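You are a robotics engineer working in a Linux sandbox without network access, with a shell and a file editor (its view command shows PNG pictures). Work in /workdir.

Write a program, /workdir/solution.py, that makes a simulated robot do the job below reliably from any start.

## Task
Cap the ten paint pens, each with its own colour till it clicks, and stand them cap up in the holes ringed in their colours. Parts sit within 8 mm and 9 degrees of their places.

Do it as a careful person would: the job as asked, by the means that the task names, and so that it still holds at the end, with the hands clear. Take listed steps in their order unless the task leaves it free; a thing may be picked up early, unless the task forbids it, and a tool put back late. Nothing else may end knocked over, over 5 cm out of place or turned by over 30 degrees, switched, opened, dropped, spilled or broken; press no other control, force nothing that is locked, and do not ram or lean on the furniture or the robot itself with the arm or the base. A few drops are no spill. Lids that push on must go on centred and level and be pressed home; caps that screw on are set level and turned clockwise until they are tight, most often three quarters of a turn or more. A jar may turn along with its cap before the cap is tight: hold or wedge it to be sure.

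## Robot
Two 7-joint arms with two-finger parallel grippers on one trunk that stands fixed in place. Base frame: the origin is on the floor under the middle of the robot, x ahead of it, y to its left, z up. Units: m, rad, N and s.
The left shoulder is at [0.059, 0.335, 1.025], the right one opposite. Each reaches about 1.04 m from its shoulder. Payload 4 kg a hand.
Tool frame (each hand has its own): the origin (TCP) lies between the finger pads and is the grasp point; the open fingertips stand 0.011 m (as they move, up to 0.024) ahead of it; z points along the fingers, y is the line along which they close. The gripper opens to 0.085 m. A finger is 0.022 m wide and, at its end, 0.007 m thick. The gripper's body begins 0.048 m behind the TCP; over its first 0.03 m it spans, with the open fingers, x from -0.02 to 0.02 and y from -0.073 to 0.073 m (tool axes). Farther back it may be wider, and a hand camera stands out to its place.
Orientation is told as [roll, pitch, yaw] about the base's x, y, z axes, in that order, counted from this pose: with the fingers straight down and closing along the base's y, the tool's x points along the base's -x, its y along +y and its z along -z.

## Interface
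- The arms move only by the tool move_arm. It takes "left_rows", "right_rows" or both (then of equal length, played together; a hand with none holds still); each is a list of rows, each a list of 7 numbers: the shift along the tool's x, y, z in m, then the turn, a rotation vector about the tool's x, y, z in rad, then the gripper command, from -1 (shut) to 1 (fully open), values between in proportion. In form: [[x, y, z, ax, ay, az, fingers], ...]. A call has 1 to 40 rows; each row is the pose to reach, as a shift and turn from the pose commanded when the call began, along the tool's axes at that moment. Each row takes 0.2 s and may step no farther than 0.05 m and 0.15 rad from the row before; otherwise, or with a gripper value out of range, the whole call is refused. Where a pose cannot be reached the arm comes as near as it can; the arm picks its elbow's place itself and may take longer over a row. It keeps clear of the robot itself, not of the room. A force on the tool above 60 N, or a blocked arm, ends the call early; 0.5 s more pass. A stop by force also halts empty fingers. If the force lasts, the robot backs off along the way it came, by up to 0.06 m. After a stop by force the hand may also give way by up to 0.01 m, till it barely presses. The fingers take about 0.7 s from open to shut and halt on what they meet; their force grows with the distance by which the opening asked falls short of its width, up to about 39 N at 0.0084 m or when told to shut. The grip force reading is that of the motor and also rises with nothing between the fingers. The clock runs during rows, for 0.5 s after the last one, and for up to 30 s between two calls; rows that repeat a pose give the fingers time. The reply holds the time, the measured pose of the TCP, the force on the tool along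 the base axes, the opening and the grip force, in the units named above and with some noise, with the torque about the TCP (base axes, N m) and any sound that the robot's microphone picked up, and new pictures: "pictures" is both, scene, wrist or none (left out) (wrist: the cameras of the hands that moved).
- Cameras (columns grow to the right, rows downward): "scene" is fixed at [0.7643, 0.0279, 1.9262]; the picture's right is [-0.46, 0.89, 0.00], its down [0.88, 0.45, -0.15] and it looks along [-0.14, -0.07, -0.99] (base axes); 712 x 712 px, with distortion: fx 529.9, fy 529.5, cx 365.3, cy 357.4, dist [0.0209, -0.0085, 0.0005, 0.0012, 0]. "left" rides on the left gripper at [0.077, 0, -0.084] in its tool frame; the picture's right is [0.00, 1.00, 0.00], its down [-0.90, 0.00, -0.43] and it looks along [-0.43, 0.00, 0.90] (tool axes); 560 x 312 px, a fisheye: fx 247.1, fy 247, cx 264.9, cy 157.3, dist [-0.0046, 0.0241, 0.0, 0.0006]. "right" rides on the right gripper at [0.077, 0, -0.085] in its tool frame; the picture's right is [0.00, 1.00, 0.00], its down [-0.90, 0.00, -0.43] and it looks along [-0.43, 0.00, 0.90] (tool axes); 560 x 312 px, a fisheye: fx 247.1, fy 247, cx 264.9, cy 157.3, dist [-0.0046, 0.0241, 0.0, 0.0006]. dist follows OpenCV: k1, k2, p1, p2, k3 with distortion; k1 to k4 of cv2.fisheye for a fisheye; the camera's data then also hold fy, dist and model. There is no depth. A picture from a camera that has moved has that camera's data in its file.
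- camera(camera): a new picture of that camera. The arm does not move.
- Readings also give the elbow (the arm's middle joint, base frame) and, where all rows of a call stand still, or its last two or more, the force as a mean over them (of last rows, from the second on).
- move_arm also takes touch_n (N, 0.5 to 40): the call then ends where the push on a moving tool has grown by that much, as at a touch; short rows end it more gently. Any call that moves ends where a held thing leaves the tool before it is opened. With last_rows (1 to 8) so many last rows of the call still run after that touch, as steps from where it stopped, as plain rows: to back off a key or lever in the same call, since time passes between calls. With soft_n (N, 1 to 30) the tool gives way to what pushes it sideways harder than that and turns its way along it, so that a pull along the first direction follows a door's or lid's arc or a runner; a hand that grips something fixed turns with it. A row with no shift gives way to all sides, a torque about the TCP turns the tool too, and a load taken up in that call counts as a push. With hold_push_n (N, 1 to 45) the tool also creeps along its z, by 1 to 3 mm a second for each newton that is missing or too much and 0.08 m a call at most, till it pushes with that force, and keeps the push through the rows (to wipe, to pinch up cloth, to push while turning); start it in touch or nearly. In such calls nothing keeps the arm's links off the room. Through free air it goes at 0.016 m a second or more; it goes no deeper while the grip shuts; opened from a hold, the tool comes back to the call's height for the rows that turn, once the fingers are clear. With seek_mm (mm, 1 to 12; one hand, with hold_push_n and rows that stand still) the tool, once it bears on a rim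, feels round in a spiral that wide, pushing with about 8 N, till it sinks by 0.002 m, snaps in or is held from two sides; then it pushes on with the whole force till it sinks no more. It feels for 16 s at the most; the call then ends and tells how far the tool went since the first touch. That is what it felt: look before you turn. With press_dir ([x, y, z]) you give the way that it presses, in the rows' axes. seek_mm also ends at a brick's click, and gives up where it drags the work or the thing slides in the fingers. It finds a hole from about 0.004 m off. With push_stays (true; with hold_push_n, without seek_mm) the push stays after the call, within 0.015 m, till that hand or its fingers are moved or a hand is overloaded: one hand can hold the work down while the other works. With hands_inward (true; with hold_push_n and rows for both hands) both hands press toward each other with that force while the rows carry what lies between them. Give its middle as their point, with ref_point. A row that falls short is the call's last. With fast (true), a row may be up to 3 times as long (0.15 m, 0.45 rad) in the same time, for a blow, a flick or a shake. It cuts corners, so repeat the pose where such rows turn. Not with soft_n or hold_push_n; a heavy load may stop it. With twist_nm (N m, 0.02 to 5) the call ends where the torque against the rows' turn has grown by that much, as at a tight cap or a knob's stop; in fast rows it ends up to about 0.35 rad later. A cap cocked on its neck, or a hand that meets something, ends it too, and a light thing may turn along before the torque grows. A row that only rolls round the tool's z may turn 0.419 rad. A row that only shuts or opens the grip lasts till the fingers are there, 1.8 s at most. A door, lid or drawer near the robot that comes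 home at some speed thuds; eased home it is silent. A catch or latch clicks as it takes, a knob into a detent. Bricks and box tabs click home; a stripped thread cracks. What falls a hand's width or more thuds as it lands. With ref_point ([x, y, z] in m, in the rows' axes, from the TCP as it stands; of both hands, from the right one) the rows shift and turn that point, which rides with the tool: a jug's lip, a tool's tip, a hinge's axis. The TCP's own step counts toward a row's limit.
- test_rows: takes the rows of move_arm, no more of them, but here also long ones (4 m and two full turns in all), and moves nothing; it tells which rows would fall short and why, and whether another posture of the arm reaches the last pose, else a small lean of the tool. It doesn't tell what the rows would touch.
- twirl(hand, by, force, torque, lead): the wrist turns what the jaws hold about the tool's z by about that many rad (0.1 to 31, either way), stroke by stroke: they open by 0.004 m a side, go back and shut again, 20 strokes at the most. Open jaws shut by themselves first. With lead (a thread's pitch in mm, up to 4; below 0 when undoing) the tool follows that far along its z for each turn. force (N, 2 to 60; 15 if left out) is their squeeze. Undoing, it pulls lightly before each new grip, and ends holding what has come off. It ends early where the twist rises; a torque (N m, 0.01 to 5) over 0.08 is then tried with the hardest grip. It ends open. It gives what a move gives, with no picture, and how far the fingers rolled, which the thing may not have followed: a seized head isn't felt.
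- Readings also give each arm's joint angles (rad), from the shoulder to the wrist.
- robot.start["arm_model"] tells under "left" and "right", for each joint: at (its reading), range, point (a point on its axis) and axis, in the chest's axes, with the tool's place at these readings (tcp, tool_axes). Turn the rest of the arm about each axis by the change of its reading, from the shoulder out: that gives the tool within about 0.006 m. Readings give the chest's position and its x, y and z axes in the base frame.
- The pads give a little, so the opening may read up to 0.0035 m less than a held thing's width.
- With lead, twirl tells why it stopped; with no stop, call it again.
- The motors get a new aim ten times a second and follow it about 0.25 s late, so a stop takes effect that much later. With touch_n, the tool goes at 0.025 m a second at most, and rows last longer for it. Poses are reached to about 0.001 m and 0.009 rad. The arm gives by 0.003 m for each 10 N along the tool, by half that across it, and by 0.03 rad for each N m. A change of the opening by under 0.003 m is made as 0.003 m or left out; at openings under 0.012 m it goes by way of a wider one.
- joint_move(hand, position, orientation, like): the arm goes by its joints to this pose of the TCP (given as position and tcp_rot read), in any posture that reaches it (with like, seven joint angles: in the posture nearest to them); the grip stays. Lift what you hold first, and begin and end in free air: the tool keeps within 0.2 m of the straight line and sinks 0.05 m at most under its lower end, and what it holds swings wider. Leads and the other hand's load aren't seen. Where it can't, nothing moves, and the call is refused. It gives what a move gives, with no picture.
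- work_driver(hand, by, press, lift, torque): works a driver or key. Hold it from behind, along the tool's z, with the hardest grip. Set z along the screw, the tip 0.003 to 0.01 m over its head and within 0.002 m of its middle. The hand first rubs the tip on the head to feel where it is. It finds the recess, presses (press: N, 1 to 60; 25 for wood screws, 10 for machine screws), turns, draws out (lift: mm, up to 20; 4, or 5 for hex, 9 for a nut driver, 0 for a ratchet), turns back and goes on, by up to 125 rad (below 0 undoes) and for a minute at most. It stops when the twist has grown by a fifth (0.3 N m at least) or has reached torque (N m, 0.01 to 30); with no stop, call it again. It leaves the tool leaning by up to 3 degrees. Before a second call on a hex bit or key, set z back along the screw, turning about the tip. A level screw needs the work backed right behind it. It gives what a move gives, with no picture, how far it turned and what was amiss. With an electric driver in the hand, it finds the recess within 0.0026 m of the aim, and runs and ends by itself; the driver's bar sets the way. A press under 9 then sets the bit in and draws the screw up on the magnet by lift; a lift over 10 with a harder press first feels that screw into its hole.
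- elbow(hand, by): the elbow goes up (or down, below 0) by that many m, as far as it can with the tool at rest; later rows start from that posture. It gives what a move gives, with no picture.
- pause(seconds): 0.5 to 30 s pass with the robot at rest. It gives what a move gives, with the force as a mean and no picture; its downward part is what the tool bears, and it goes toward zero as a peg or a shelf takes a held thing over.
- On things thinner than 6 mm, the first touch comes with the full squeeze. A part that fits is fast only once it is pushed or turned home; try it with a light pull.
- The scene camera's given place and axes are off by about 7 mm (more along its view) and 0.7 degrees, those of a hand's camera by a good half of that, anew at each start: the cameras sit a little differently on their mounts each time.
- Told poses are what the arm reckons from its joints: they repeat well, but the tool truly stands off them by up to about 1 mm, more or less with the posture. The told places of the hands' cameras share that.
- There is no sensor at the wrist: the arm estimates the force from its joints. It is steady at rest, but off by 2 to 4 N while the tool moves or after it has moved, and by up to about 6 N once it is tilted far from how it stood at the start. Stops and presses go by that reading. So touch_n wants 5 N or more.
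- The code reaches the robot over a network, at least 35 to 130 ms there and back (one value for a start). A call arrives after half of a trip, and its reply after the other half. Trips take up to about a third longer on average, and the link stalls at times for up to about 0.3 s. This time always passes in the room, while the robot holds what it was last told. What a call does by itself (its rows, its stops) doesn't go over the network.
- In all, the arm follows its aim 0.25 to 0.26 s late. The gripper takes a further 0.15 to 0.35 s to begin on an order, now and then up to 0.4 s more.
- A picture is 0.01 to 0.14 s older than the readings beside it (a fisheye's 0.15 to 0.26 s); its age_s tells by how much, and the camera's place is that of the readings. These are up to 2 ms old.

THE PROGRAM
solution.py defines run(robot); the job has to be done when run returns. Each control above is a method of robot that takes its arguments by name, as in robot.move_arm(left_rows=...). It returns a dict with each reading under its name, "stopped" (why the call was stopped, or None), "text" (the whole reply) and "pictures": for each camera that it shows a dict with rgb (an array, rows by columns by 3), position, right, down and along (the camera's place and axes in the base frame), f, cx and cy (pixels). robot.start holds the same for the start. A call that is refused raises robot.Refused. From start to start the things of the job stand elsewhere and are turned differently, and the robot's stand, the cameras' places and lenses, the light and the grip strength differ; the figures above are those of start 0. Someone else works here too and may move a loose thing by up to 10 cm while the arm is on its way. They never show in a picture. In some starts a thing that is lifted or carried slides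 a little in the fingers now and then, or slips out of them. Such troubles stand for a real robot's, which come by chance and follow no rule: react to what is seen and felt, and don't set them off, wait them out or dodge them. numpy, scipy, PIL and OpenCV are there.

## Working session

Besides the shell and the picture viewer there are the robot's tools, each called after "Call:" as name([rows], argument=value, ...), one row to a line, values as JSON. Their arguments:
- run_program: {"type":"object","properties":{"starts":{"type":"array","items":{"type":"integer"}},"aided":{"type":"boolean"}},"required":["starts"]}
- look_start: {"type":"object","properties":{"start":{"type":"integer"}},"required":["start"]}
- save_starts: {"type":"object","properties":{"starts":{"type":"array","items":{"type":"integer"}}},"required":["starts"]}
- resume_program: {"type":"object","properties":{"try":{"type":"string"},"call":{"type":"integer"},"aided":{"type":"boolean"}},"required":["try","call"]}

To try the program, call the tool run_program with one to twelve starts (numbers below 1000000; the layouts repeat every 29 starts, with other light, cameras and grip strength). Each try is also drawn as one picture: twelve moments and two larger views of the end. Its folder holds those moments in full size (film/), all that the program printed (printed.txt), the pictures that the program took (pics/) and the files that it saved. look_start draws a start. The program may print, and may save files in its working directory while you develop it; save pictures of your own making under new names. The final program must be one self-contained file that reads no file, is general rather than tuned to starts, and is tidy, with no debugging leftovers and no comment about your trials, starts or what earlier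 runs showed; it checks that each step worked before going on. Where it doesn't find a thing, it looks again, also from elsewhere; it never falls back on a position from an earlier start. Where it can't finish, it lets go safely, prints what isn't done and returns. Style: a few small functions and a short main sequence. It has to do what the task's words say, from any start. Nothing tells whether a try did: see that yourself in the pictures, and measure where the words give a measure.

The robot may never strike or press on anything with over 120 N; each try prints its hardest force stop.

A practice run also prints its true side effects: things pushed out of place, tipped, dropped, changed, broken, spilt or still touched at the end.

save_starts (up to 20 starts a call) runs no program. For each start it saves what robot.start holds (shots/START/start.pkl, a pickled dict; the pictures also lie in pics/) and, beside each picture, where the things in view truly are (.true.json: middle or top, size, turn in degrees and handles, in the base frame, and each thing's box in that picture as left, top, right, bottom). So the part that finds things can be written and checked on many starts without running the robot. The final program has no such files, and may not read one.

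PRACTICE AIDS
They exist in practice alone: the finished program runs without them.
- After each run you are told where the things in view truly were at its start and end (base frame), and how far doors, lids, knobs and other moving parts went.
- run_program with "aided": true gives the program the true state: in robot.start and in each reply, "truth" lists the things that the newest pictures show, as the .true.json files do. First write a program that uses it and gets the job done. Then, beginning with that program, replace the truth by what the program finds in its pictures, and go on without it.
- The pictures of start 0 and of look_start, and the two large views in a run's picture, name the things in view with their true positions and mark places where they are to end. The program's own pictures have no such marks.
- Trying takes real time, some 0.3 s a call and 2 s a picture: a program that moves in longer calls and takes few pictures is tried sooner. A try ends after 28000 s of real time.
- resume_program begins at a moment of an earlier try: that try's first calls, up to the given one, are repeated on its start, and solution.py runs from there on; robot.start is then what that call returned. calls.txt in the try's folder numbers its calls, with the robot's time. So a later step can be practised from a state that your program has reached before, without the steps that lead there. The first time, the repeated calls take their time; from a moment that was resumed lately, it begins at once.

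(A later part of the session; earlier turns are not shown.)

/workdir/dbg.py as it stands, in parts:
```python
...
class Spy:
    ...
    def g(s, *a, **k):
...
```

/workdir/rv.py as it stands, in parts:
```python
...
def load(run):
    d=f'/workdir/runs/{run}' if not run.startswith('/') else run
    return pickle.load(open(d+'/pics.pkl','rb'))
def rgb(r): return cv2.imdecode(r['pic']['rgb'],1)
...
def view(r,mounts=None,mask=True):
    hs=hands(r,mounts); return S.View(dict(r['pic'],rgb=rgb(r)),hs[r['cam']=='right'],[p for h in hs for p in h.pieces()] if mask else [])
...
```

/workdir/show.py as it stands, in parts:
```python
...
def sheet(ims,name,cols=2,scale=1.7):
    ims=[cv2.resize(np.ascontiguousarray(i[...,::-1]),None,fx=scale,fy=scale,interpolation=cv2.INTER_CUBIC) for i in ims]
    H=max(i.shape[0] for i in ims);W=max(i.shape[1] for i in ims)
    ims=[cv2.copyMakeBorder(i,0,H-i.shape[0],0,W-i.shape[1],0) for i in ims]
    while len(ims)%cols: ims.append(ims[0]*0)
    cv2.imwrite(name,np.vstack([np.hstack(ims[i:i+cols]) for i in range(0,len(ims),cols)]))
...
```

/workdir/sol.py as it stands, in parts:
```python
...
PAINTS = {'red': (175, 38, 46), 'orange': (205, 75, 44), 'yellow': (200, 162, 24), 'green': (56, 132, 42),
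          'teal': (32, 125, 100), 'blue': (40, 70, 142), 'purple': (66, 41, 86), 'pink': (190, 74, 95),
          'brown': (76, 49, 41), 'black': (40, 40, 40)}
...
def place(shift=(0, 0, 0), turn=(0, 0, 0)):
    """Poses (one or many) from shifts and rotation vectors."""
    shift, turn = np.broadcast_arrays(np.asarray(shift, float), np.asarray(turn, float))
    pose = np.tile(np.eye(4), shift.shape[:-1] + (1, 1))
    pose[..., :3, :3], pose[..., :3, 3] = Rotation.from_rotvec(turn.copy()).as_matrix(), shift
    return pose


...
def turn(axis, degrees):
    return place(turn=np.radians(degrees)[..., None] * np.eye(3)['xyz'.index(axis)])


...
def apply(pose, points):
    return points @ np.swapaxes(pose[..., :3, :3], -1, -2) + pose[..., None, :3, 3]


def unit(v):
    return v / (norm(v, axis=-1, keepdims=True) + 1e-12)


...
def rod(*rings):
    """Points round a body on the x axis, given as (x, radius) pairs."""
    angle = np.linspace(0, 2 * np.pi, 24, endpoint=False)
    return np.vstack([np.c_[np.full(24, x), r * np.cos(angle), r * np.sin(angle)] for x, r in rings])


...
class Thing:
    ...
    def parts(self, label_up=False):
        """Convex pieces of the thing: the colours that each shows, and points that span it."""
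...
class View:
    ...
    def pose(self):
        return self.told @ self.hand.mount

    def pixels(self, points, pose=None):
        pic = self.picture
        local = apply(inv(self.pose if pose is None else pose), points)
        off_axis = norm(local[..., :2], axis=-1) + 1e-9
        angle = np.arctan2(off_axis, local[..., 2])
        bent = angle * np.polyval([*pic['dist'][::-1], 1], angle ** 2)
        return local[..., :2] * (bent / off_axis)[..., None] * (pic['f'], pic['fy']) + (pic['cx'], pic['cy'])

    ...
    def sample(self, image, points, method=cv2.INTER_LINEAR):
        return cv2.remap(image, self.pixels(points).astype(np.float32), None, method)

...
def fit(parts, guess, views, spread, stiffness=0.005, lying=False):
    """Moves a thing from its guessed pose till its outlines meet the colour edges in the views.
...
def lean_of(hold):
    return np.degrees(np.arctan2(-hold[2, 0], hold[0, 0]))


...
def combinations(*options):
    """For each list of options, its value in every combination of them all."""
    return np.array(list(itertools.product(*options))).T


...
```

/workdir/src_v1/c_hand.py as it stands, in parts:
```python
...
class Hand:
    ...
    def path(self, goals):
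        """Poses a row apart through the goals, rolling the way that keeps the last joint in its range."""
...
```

View /workdir/v/a.png

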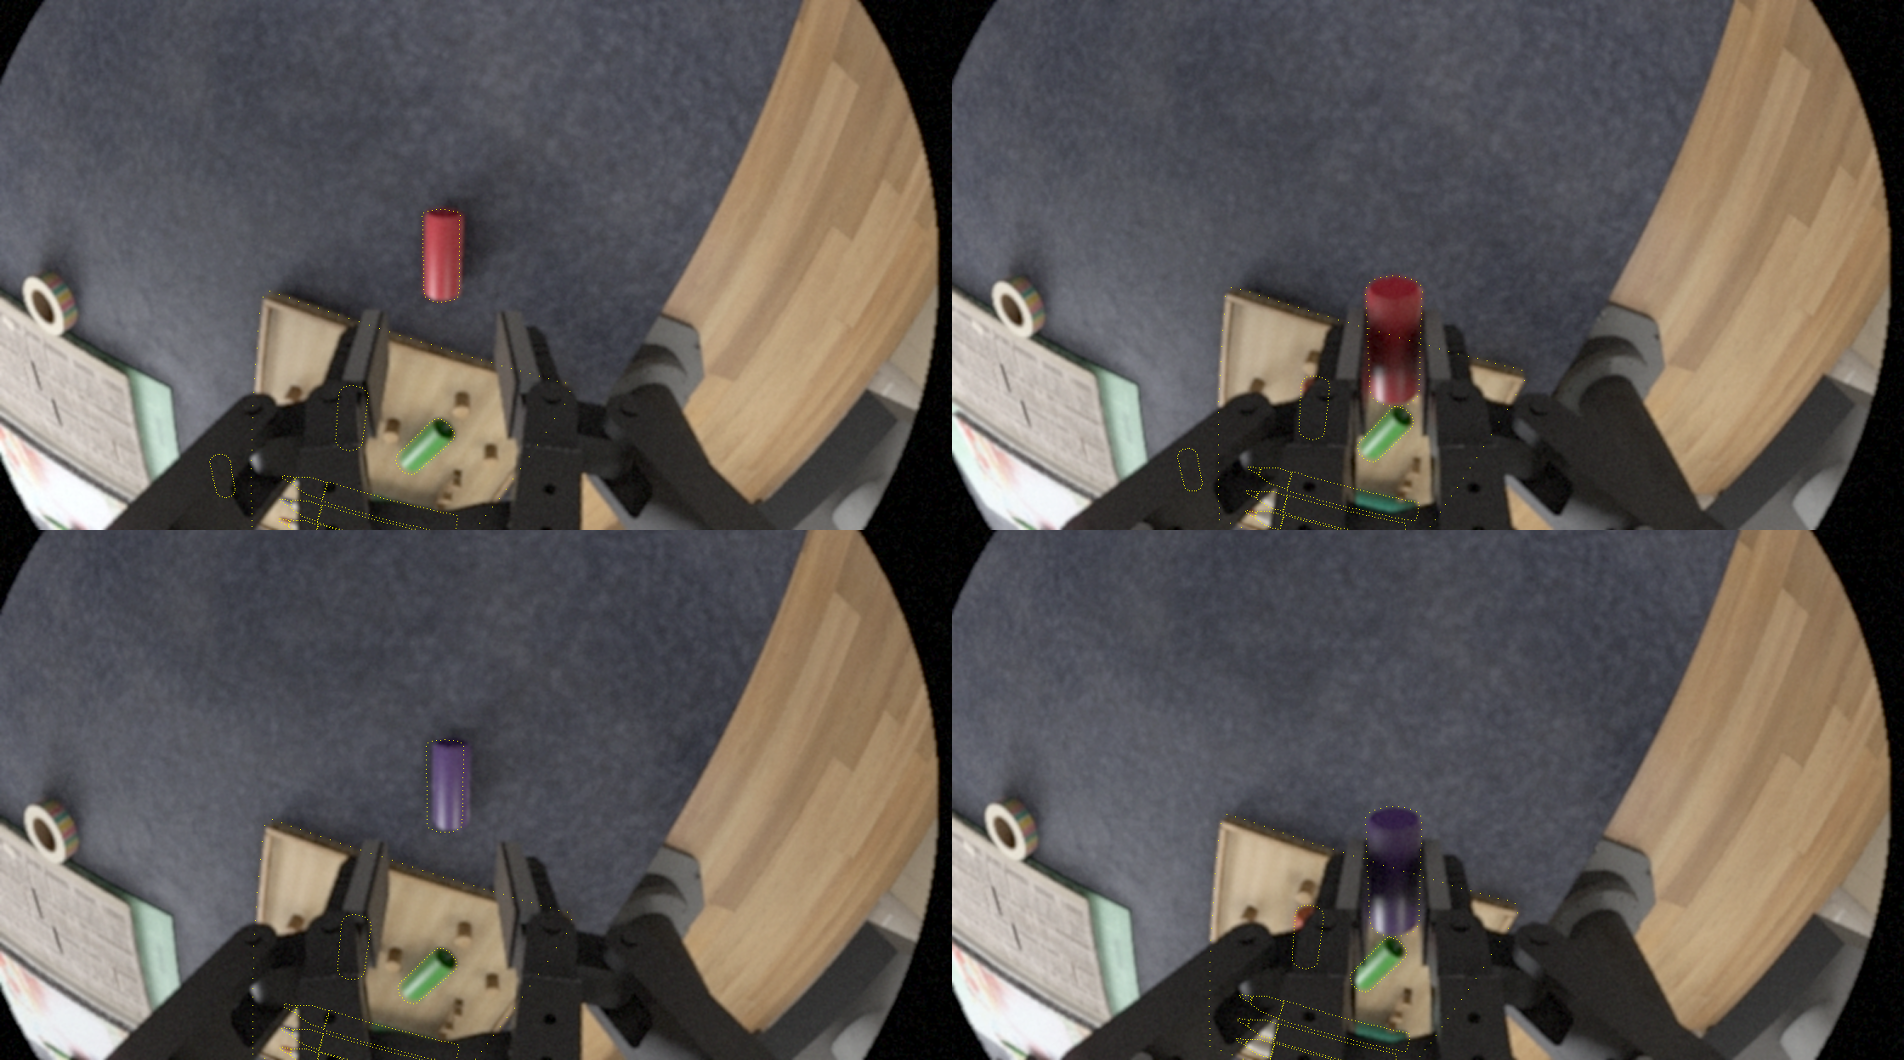

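```bash
cd /workdir && cat t50.py t51.py t52.py show.py
```

```text
from rv import *
from numpy.linalg import norm,inv
P={'brown':[],'black':[],'purple':[]}
for n in (1,3,5,6,7,11,25):
    L=load(f'011_start{n}')
    for i,r in enumerate(L):
        if r['tag'] not in('sight_grip','check_mouth'): continue
        v=None
        for t in things(r):
            if t.colour in P and t.kind in('cap','pen') and t.pose[2,3]<.8 and t.pose[0,3]<.76 and norm(t.pose[:3,3]-r['pic']['position'])<.26:
                v=v or view(r); p,m=S.slide(t,t.pose,[v],.002)
                if m<.35: continue
                pts=t.parts()[0][1]; c=v.cover([S.apply(p,pts)]); c=cv2.erode(c.astype('u1'),None,iterations=2)>0; c&=v.depth>1
                x=v.rgb[c]
                if t.kind=='pen': x=v.rgb[c&~(cv2.dilate((v.rgb.min(-1)>110).astype('u1'),None,iterations=3)>0)]
                P[t.colour].append(x[np.random.permutation(len(x))[:300]])
pickle.dump(P,open('cache/px.pkl','wb'))
from scipy.cluster.vq import kmeans2
for c,x in P.items():
    x=np.vstack(x); l=np.log(x+12); f=np.c_[l.mean(1)*.15,l[:,0]-l[:,1],l[:,1]-l[:,2]]; k,lab=kmeans2(f,7,minit='++',seed=1); sh=S.colour_shares(l[None].astype('f').repeat(9,0))
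    print(c,len(x))
    for j in range(7):
        m=lab==j; top=sorted(((s[4][m].mean(),nm) for nm,s in sh.items()),reverse=True)[:3]; print('  ',x[m].mean(0).round(),'%.2f'%m.mean(),[(nm,round(float(a),2)) for a,nm in top])
r=load('011_start25')[95]; v=view(r); ths=things(r); th=next(t for t in ths if (t.kind,t.colour)==('cap','red'))
for k in range(4):
    p,m=S.slide(th,th.pose,[v],.004); print((inv(th.pose)@p)[:3,3]*1e3,m)
print([(t.kind,t.pose[:3,3]) for t in ths if t.colour=='red'], [h['load'] for h in r['hands']])
from rv import *
from numpy.linalg import inv,norm
import glob
D=[]
for run in [f'011_start{n}' for n in (1,3,5,6,7,11,25)]:
    L=load(run)
    for i,r in enumerate(L):
        if r['tag']!='check_mouth': continue
        k=int(r['cam']=='right'); ld=r['hands'][k]['load']; j=i
        while j+1<len(L) and L[j+1]['hands'][k]['load']==ld: j+=1
        if j==i or not any(h['load']==('capped pen',ld[1]) for h in L[min(j+1,len(L)-1)]['hands']): continue
        first=L[i+1]['hands'][k]['hold']; true=L[j]['hands'][k]['hold']; wrong=first[:3,0]@true[:3,0]<0
        D.append((run,i,k,ld[1],true,wrong,r,L[j-1],L[j]))
pickle.dump(D,open('cache/mouth.pkl','wb'))
ims=[]
for run,i,k,c,true,wrong,r,*_ in sorted(D,key=lambda d:(not d[5]))[:40]:
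    v=view(r); p=v.hand.pose@true; end=np.sign((inv(p)@v.pose[:,3])[0])*.02
    im=draw(v,[],3,((p@[end*.6,0,0,1])[:3],62,72)); cv2.putText(im,('M' if end<0 else 'c')+(' WRONG' if wrong else '')+' %.0f'%S.lean_of(true),(2,14),0,.5,(255,255,0),1); ims.append(im)
sheet(ims,'v/a.png',10,1); print(len(D),sum(d[5] for d in D))
from rv import *
from numpy.linalg import inv,norm
D=pickle.load(open('cache/mouth.pkl','rb')); F=[]
for run,i,k,c,true,wrong,r,*_ in D:
    if abs(true[2,0])>.7: continue
    v=view(r); cap=v.hand.load; p,m=S.fit(cap.parts(),cap.pose,[v],(0.002,0.0005,0.002,0,0.03,0.005)); end=np.sign((inv(p)@v.pose[:,3])[0])*.02
    mouth=(inv(v.hand.pose@true)@v.pose[:,3])[0]<0
    g=np.log(v.rgb.sum(-1)+10); rs=np.arange(0,.0086,.0005); pol=v.sample(g,S.apply(p,S.rod(*[(end,x) for x in rs])).reshape(len(rs),-1,3))
    step=pol[14:16].mean(0)-pol[9:11].mean(0); step2=pol[13:16].max(0)-pol[8:12].min(0)
    ridge=np.minimum(pol[13:17].max(0)-pol[8:12].min(0),9)
    F.append((mouth,c,np.median(step),np.percentile(step2,25),np.median(step2),pol[:13].std(),np.median(pol[13]-pol[9]),np.median(pol[14]-pol[9]),np.percentile(pol[14]-pol[8],35),run,i))
for j in range(2,9):
    print(j,'mouth',np.sort([f[j] for f in F if f[0]])[:6].round(2).tolist(),'closed',np.sort([f[j] for f in F if not f[0]])[-6:].round(2).tolist())
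print([ (f[1],round(float(f[4]),2),f[0]) for f in sorted(F,key=lambda f:f[4])][15:35])
import sys,pickle,cv2,numpy as np
def sheet(ims,name,cols=2,scale=1.7):
    ims=[cv2.resize(np.ascontiguousarray(i[...,::-1]),None,fx=scale,fy=scale,interpolation=cv2.INTER_CUBIC) for i in ims]
    H=max(i.shape[0] for i in ims);W=max(i.shape[1] for i in ims)
    ims=[cv2.copyMakeBorder(i,0,H-i.shape[0],0,W-i.shape[1],0) for i in ims]
    while len(ims)%cols: ims.append(ims[0]*0)
    cv2.imwrite(name,np.vstack([np.hstack(ims[i:i+cols]) for i in range(0,len(ims),cols)]))
if __name__=='__main__':
    L=pickle.load(open(sys.argv[1]+'/log.pkl','rb'))
    sheet([L[int(i)][2]['pictures'][L[int(i)][1]]['rgb'] for i in sys.argv[3:]],sys.argv[2])
```

```bash
cd /workdir && cat > t60.py <<'E'
from rv import *
from numpy.linalg import inv,norm
import glob,os
D=[]
runs=sorted(os.path.dirname(f).split('/')[-1] for f in glob.glob('runs/*/pics.pkl'))[int(sys.argv[1])::2]
for run in runs:
    try: L=load(run)
    except Exception as e: print(run,e); continue
    for i,r in enumerate(L):
        if r.get('tag')!='check_mouth': continue
        k=int(r['cam']=='right'); ld=r['hands'][k]['load']; j=i
        while j+1<len(L) and L[j+1]['hands'][k]['load']==ld and L[j+1]['tag']!='check_mouth': j+=1
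        if j==i or not any(h['load']==('capped pen',ld[1]) for h in L[min(j+1,len(L)-1)]['hands']): continue
        first=L[i+1]['hands'][k]['hold']; true=L[j]['hands'][k]['hold']; own=r['hands'][k]['hold']
        if abs(own[:3,0]@true[:3,0])<.7: continue
        v=view(r); cap=v.hand.load
        p,m=S.fit(cap.parts(),cap.pose,[v],(0.002,0.0005,0.002,0,0.03,0.005))
        if own[:3,0]@true[:3,0]<0: p=p@S.turn('y',180)
        mouth=(inv(p)@v.pose[:,3])[0]<0
        v.shares=None; v.depth=None
        keep=dict(v.picture); keep['rgb']=None
        v.picture=keep; v.rgb=v.rgb[120:290,200:340].astype(np.float16)
        D.append(dict(run=run,i=i,colour=ld[1],mouth=mouth,wrong=first[:3,0]@true[:3,0]<0,pose=p,match=m,view=v,lean=S.lean_of(true)))
pickle.dump(D,open('cache/mouth%s.pkl'%sys.argv[1],'wb')); print(len(D),sum(d['wrong'] for d in D))
E
export OMP_NUM_THREADS=1; python3 t60.py 0 & python3 t60.py 1; wait
```

```text
182 5
185 11
```

```bash
cd /workdir && cat > t61.py <<'E'
from rv import *
from numpy.linalg import inv,norm
D=sum((pickle.load(open('cache/mouth%d.pkl'%k,'rb')) for k in (0,1)),[])
for d in D:
    v=d['view']; full=np.zeros((312,560,3),np.float32); full[120:290,200:340]=v.rgb; d['full']=full
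def face(d,n=48,R=.012):
    v=d['view']; p=d['pose']; eye=(inv(p)@v.pose[:,3])[:3]; end=np.sign(eye[0])*.02
    up=S.unit(eye*(0,1,1)); side=np.cross((1,0,0),up)*np.sign(end)
    a=np.linspace(-R,R,n); g=np.array([end,0,0])+a[:,None,None]*up+a[None,:,None]*side
    return v.sample(d['full'],S.apply(p,g.reshape(-1,3)).reshape(n,n,3))
if __name__=='__main__':
    ims=[]
    sel=[d for d in D if d['wrong']]+[d for d in D if not d['wrong'] and d['colour']=='black'][:32]
    for d in sel:
        v=d['view']; p=d['pose']; end=np.sign((inv(p)@v.pose[:,3])[0])*.02
        c=v.pixels((p@[end,0,0,1])[None,:3])[0]
        im=cv2.getRectSubPix(d['full'],(50,44),(float(c[0]),float(c[1]))); im=(255*(im.clip(0)/np.percentile(im,98)).clip(0,1)**.6).astype('u1'); im=cv2.resize(im,None,fx=4,fy=4,interpolation=cv2.INTER_CUBIC)
        e=(v.pixels(S.apply(p,S.rod((end,.0085))))-c+(24.5,21.5)+.5)*4-.5
        for u in e[::2]: cv2.circle(im,(int(u[0]),int(u[1])),1,(255,255,0),-1)
        cv2.putText(im,('M' if d['mouth'] else 'c')+(' WRONG' if d['wrong'] else '')+' %.0f %s'%(d['lean'],d['run'][1:3]),(2,14),0,.5,(0,255,0),1); ims.append(im)
    sheet(ims,'v/a.png',8,1)
    import collections; print(collections.Counter((d['colour'],bool(d['mouth']),bool(d['wrong'])) for d in D if d['wrong']), collections.Counter(bool(d['mouth']) for d in D))
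E
OMP_NUM_THREADS=1 python3 t61.py
```

```text
Counter({('black', True, True): 4, ('red', False, True): 3, ('green', False, True): 2, ('brown', False, True): 2, ('purple', False, True): 2, ('yellow', False, True): 1, ('pink', False, True): 1, ('orange', False, True): 1}) Counter({False: 210, True: 157})
```

View /workdir/v/a.png

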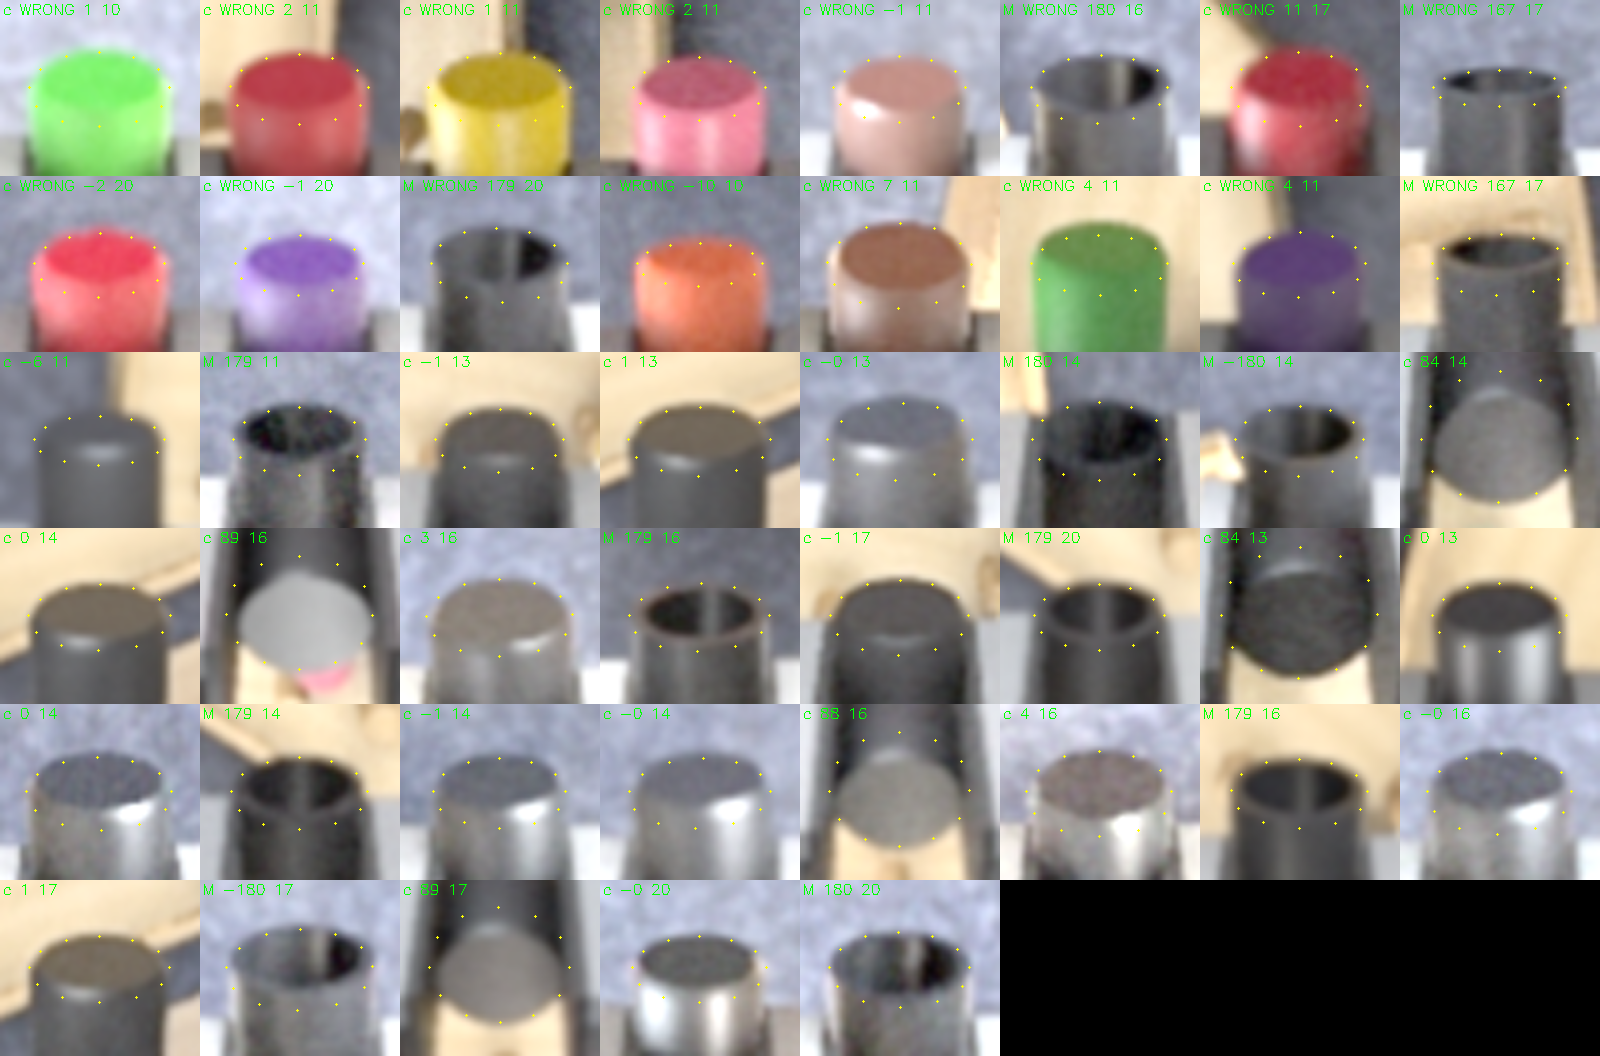

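```bash
cd /workdir && cat > t62.py <<'E'
from t61 import *
F=[];Y=[]
for d in D:
    v=d['view']; p=d['pose']; eye=(inv(p)@v.pose[:,3])[:3]; end=np.sign(eye[0])*.02
    g=np.log(d['full'].sum(-1)+10)
    def ring(r): return v.sample(g,S.apply(p,S.rod((end,r)))[None])[0]
    i2,i3,i4,i5,r6,r7,r75=map(ring,(.002,.003,.004,.005,.006,.007,.0075))
    ch=np.argmax(S.PAINTS[d['colour']]); g2=np.log(d['full'][...,ch]+4)
    def ring2(r): return v.sample(g2,S.apply(p,S.rod((end,r)))[None])[0]
    f={}
    f['old']=np.percentile(r7-i4,35)
    f['std4']=i4.std(); f['std3']=i3.std(); f['std34']=np.r_[i2,i3,i4].std()
    f['iqr4']=np.subtract(*np.percentile(i4,[80,20])); f['iqr234']=np.subtract(*np.percentile(np.r_[i2,i3,i4],[80,20]))
    f['iqr5']=np.subtract(*np.percentile(i5,[75,25]))
    f['maxmin']=r7.mean()-np.percentile(i4,10)
    f['old2']=np.percentile(ring2(.007)-ring2(.004),35)
    f['std2']=np.r_[ring2(.002),ring2(.004)].std()
    f['p25']=np.percentile(r7-i4,20)
    f['med']=np.median(r7)-np.median(i4)
    f['lo']=np.percentile(r7,25)-np.percentile(i4,25)
    f['lo10']=np.percentile(r7,15)-np.percentile(i4,15)
    # across the face
    side=S.unit(np.cross((1,0,0),eye)); line=np.array([end,0,0])+np.linspace(-.0045,.0045,13)[:,None]*side
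    l=v.sample(g,S.apply(p,line)[None])[0]; f['line']=l.std(); f['ptp']=np.ptp(l)
    l=v.sample(g2,S.apply(p,line)[None])[0]; f['line2']=l.std()
    F.append(f);Y.append(d['mouth'])
Y=np.array(Y); X={k:np.array([f[k] for f in F]) for k in F[0]}
def rep(k,x):
    ts=np.sort(x); e=[((x>t)!=Y).sum() for t in ts]; t=ts[np.argmin(e)]
    print('%-14s errs %d at %.3f'%(k,min(e),t),'mouth',np.sort(x[Y])[:6].round(3).tolist(),'closed',np.sort(x[~Y])[-6:].round(3).tolist())
if __name__=='__main__':
    for k,x in X.items(): rep(k,x)
    import itertools
    res=[]
    for a,b in itertools.combinations(X,2):
        for w in (.25,.5,1,2,4):
            x=X[a]+w*X[b]; lo,hi=np.sort(x[Y])[:3].mean(),np.sort(x[~Y])[-3:].mean(); res.append(((lo-hi)/(np.median(x[Y])-np.median(x[~Y])),a,w,b))
    for r in sorted(res,reverse=True)[:10]: rep('%s+%g*%s'%r[1:],X[r[1]]+r[2]*X[r[3]])
E
OMP_NUM_THREADS=1 python3 t62.py
```

```text
old            errs 5 at 0.095 mouth [-0.1459999978542328, -0.012000000104308128, 0.08299999684095383, 0.09099999815225601, 0.09600000083446503, 0.0989999994635582] closed [0.07699999958276749, 0.08100000023841858, 0.09399999678134918, 0.09399999678134918, 0.0949999988079071, 0.10499999672174454]
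std4           errs 26 at 0.110 mouth [0.054999999701976776, 0.057999998331069946, 0.06700000166893005, 0.09099999815225601, 0.09300000220537186, 0.09300000220537186] closed [0.27399998903274536, 0.2849999964237213, 0.296999990940094, 0.29899999499320984, 0.3400000035762787, 0.3840000033378601]
std3           errs 19 at 0.066 mouth [0.04800000041723251, 0.052000001072883606, 0.0560000017285347, 0.061000000685453415, 0.061000000685453415, 0.06800000369548798] closed [0.19900000095367432, 0.2029999941587448, 0.22499999403953552, 0.23800000548362732, 0.25699999928474426, 0.3059999942779541]
std34          errs 19 at 0.086 mouth [0.05700000002980232, 0.061000000685453415, 0.06199999898672104, 0.06400000303983688, 0.0729999989271164, 0.08699999749660492] closed [0.2240000069141388, 0.2290000021457672, 0.23199999332427979, 0.24300000071525574, 0.24500000476837158, 0.30300000309944153]
iqr4           errs 22 at 0.167 mouth [0.096, 0.102, 0.137, 0.14, 0.15, 0.15] closed [0.431, 0.455, 0.458, 0.563, 0.597, 0.669]
iqr234         errs 20 at 0.106 mouth [0.06, 0.081, 0.098, 0.1, 0.108, 0.109] closed [0.295, 0.362, 0.405, 0.451, 0.461, 0.507]
iqr5           errs 30 at 0.202 mouth [0.086, 0.124, 0.135, 0.141, 0.145, 0.147] closed [0.343, 0.349, 0.419, 0.505, 0.555, 0.69]
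maxmin         errs 3 at 0.377 mouth [0.37700000405311584, 0.38100001215934753, 0.39399999380111694, 0.5099999904632568, 0.5139999985694885, 0.515999972820282] closed [0.3610000014305115, 0.375, 0.37700000405311584, 0.41499999165534973, 0.46299999952316284, 0.46399998664855957]
old2           errs 6 at 0.074 mouth [-0.10700000077486038, -0.01899999938905239, 0.03999999910593033, 0.061000000685453415, 0.07900000363588333, 0.08100000023841858] closed [0.041999999433755875, 0.04800000041723251, 0.07000000029802322, 0.07400000095367432, 0.09000000357627869, 0.18799999356269836]
std2           errs 29 at 0.082 mouth [0.02800000086426735, 0.0430000014603138, 0.04600000008940697, 0.052000001072883606, 0.05299999937415123, 0.05999999865889549] closed [0.20100000500679016, 0.22599999606609344, 0.25200000405311584, 0.2549999952316284, 0.2800000011920929, 0.3059999942779541]
p25            errs 10 at 0.043 mouth [-0.2549999952316284, -0.1720000058412552, -0.0560000017285347, -0.02800000086426735, -0.027000000700354576, -0.007000000216066837] closed [0.03099999949336052, 0.03200000151991844, 0.03400000184774399, 0.04100000113248825, 0.0430000014603138, 0.0820000022649765]
med            errs 10 at 0.205 mouth [0.019999999552965164, 0.09799999743700027, 0.10499999672174454, 0.15199999511241913, 0.1550000011920929, 0.20800000429153442] closed [0.20499999821186066, 0.21799999475479126, 0.23999999463558197, 0.24400000274181366, 0.28200000524520874, 0.5329999923706055]
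lo             errs 3 at 0.103 mouth [0.01600000075995922, 0.04100000113248825, 0.07800000160932541, 0.11699999868869781, 0.16200000047683716, 0.1899999976158142] closed [0.06400000303983688, 0.06700000166893005, 0.0729999989271164, 0.07599999755620956, 0.0989999994635582, 0.10300000011920929]
lo10           errs 4 at 0.063 mouth [0.03500000014901161, 0.050999999046325684, 0.07100000232458115, 0.07100000232458115, 0.07500000298023224, 0.07900000363588333] closed [0.05400000140070915, 0.05700000002980232, 0.06199999898672104, 0.06300000101327896, 0.0860000029206276, 0.12800000607967377]
line           errs 33 at 0.082 mouth [0.0430000014603138, 0.04899999871850014, 0.05299999937415123, 0.054999999701976776, 0.05900000035762787, 0.06400000303983688] closed [0.19200000166893005, 0.19699999690055847, 0.20399999618530273, 0.22200000286102295, 0.22200000286102295, 0.32100000977516174]
ptp            errs 35 at 0.242 mouth [0.14399999380111694, 0.1550000011920929, 0.1809999942779541, 0.1889999955892563, 0.19200000166893005, 0.20600000023841858] closed [0.5400000214576721, 0.5830000042915344, 0.6470000147819519, 0.6809999942779541, 0.7689999938011169, 1.003000020980835]
line2          errs 41 at 0.071 mouth [0.01899999938905239, 0.01899999938905239, 0.02800000086426735, 0.02800000086426735, 0.03099999949336052, 0.04100000113248825] closed [0.17399999499320984, 0.17599999904632568, 0.2070000022649765, 0.22100000083446503, 0.23499999940395355, 0.289000004529953]
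maxmin+1*lo    errs 0 at 0.506 mouth [0.5580000281333923, 0.593999981880188, 0.5979999899864197, 0.6119999885559082, 0.6200000047683716, 0.699999988079071] closed [0.38600000739097595, 0.4169999957084656, 0.42800000309944153, 0.45100000500679016, 0.5009999871253967, 0.5059999823570251]
maxmin+2*lo    errs 0 at 0.548 mouth [0.5989999771118164, 0.6150000095367432, 0.8119999766349792, 0.8429999947547913, 0.8450000286102295, 0.8899999856948853] closed [0.4740000069141388, 0.4860000014305115, 0.5009999871253967, 0.5260000228881836, 0.5379999876022339, 0.5479999780654907]
iqr4+4*lo      errs 1 at 0.506 mouth [0.58, 0.726, 0.832, 0.971, 1.09, 1.125] closed [0.408, 0.414, 0.427, 0.457, 0.506, 0.613]
lo+1*line2     errs 1 at 0.154 mouth [0.13699999451637268, 0.19200000166893005, 0.24500000476837158, 0.25, 0.2669999897480011, 0.26899999380111694] closed [0.10199999809265137, 0.10199999809265137, 0.1080000028014183, 0.125, 0.14800000190734863, 0.15399999916553497]
iqr234+1*p25   errs 1 at 0.153 mouth [0.13, 0.206, 0.219, 0.221, 0.236, 0.24] closed [0.121, 0.122, 0.124, 0.132, 0.151, 0.153]
maxmin+4*lo    errs 2 at 0.678 mouth [0.6470000147819519, 0.6819999814033508, 1.246000051498413, 1.2690000534057617, 1.2970000505447388, 1.3049999475479126] closed [0.6019999980926514, 0.6140000224113464, 0.6320000290870667, 0.6480000019073486, 0.6779999732971191, 0.6840000152587891]
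maxmin+1*lo10  errs 1 at 0.475 mouth [0.49300000071525574, 0.5770000219345093, 0.5849999785423279, 0.5870000123977661, 0.6129999756813049, 0.6179999709129333] closed [0.4009999930858612, 0.4099999964237213, 0.41499999165534973, 0.4180000126361847, 0.4749999940395355, 0.49900001287460327]
lo+1*line      errs 1 at 0.179 mouth [0.13600000739097595, 0.20499999821186066, 0.25099998712539673, 0.26899999380111694, 0.27000001072883606, 0.27399998903274536] closed [0.10599999874830246, 0.1120000034570694, 0.13300000131130219, 0.1340000033378601, 0.14100000262260437, 0.17900000512599945]
iqr234+2*lo    errs 1 at 0.438 mouth [0.385, 0.476, 0.534, 0.545, 0.551, 0.58] closed [0.238, 0.256, 0.299, 0.319, 0.387, 0.438]
maxmin+2*lo10  errs 0 at 0.543 mouth [0.609000027179718, 0.6570000052452087, 0.6579999923706055, 0.6930000185966492, 0.7730000019073486, 0.8420000076293945] closed [0.4449999928474426, 0.44699999690055847, 0.4749999940395355, 0.4860000014305115, 0.5339999794960022, 0.5429999828338623]
```

```bash
cd /workdir && cat > t63.py <<'E'
from t61 import *
import itertools
rs=np.arange(.002,.0081,.0005); R=[];Y=[]; rg=np.random.default_rng(0)
for d in D:
    v=d['view']; g=np.log(d['full'].sum(-1)+10)
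    for k in range(6):
        p=d['pose']@S.place(rg.normal(0,1,3)*(.0003,.00015,.0003)*(k>0)); end=np.sign((inv(p)@v.pose[:,3])[0])*.02
        R.append(v.sample(g,S.apply(p,S.rod(*[(end,r) for r in rs])).reshape(len(rs),-1,3))); Y.append(d['mouth'])
R=np.array(R,float);Y=np.array(Y); Q=[0,5,10,15,20,25,30,35,40,50,60]
P=np.percentile(R,Q,axis=2)
def score(x):
    o=np.argsort(x); e=np.cumsum(Y[o])+((~Y).sum()-np.cumsum(~Y[o])); return e.min(),x[o][e==e.min()].mean()
print('old',score(np.percentile(R[:,10]-R[:,4],35,axis=1)),((np.percentile(R[:,10]-R[:,4],35,axis=1)>.09)!=Y).sum(),len(Y))
res=[]
for a,b,qa,qb in itertools.product(range(8,13),range(0,8),range(len(Q)),range(len(Q))):
    res.append((*score(P[qa,:,a]-P[qb,:,b]),rs[a],Q[qa],rs[b],Q[qb]))
for r in sorted(res)[:25]: print(r[0],np.round(r[1:],4).tolist())
E
OMP_NUM_THREADS=1 python3 t63.py
```

```text
old (np.int64(76), np.float64(0.0862943649291992)) 79 2202
5 [0.252, 0.007, 40.0, 0.0035, 15.0]
6 [0.1955, 0.007, 40.0, 0.004, 20.0]
8 [0.1986, 0.007, 35.0, 0.0035, 15.0]
8 [0.2088, 0.007, 40.0, 0.003, 15.0]
8 [0.2351, 0.007, 40.0, 0.0045, 20.0]
8 [0.2468, 0.007, 40.0, 0.004, 15.0]
8 [0.2721, 0.007, 40.0, 0.0035, 10.0]
9 [0.1986, 0.007, 40.0, 0.0035, 20.0]
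9 [0.2281, 0.007, 35.0, 0.0045, 15.0]
9 [0.2358, 0.007, 35.0, 0.004, 15.0]
9 [0.2375, 0.007, 40.0, 0.003, 10.0]
9 [0.2427, 0.007, 40.0, 0.003, 5.0]
9 [0.248, 0.007, 40.0, 0.0045, 15.0]
9 [0.2499, 0.007, 35.0, 0.0035, 10.0]
10 [0.1385, 0.007, 20.0, 0.0035, 10.0]
10 [0.1746, 0.007, 35.0, 0.004, 20.0]
10 [0.1832, 0.007, 30.0, 0.0035, 15.0]
10 [0.1858, 0.007, 25.0, 0.0035, 10.0]
10 [0.2451, 0.007, 35.0, 0.003, 5.0]
10 [0.2632, 0.007, 40.0, 0.0035, 5.0]
10 [0.2654, 0.007, 40.0, 0.004, 10.0]
11 [0.1906, 0.007, 30.0, 0.0035, 10.0]
11 [0.1911, 0.007, 35.0, 0.0045, 20.0]
11 [0.2014, 0.007, 35.0, 0.003, 10.0]
11 [0.2746, 0.007, 40.0, 0.004, 5.0]
```

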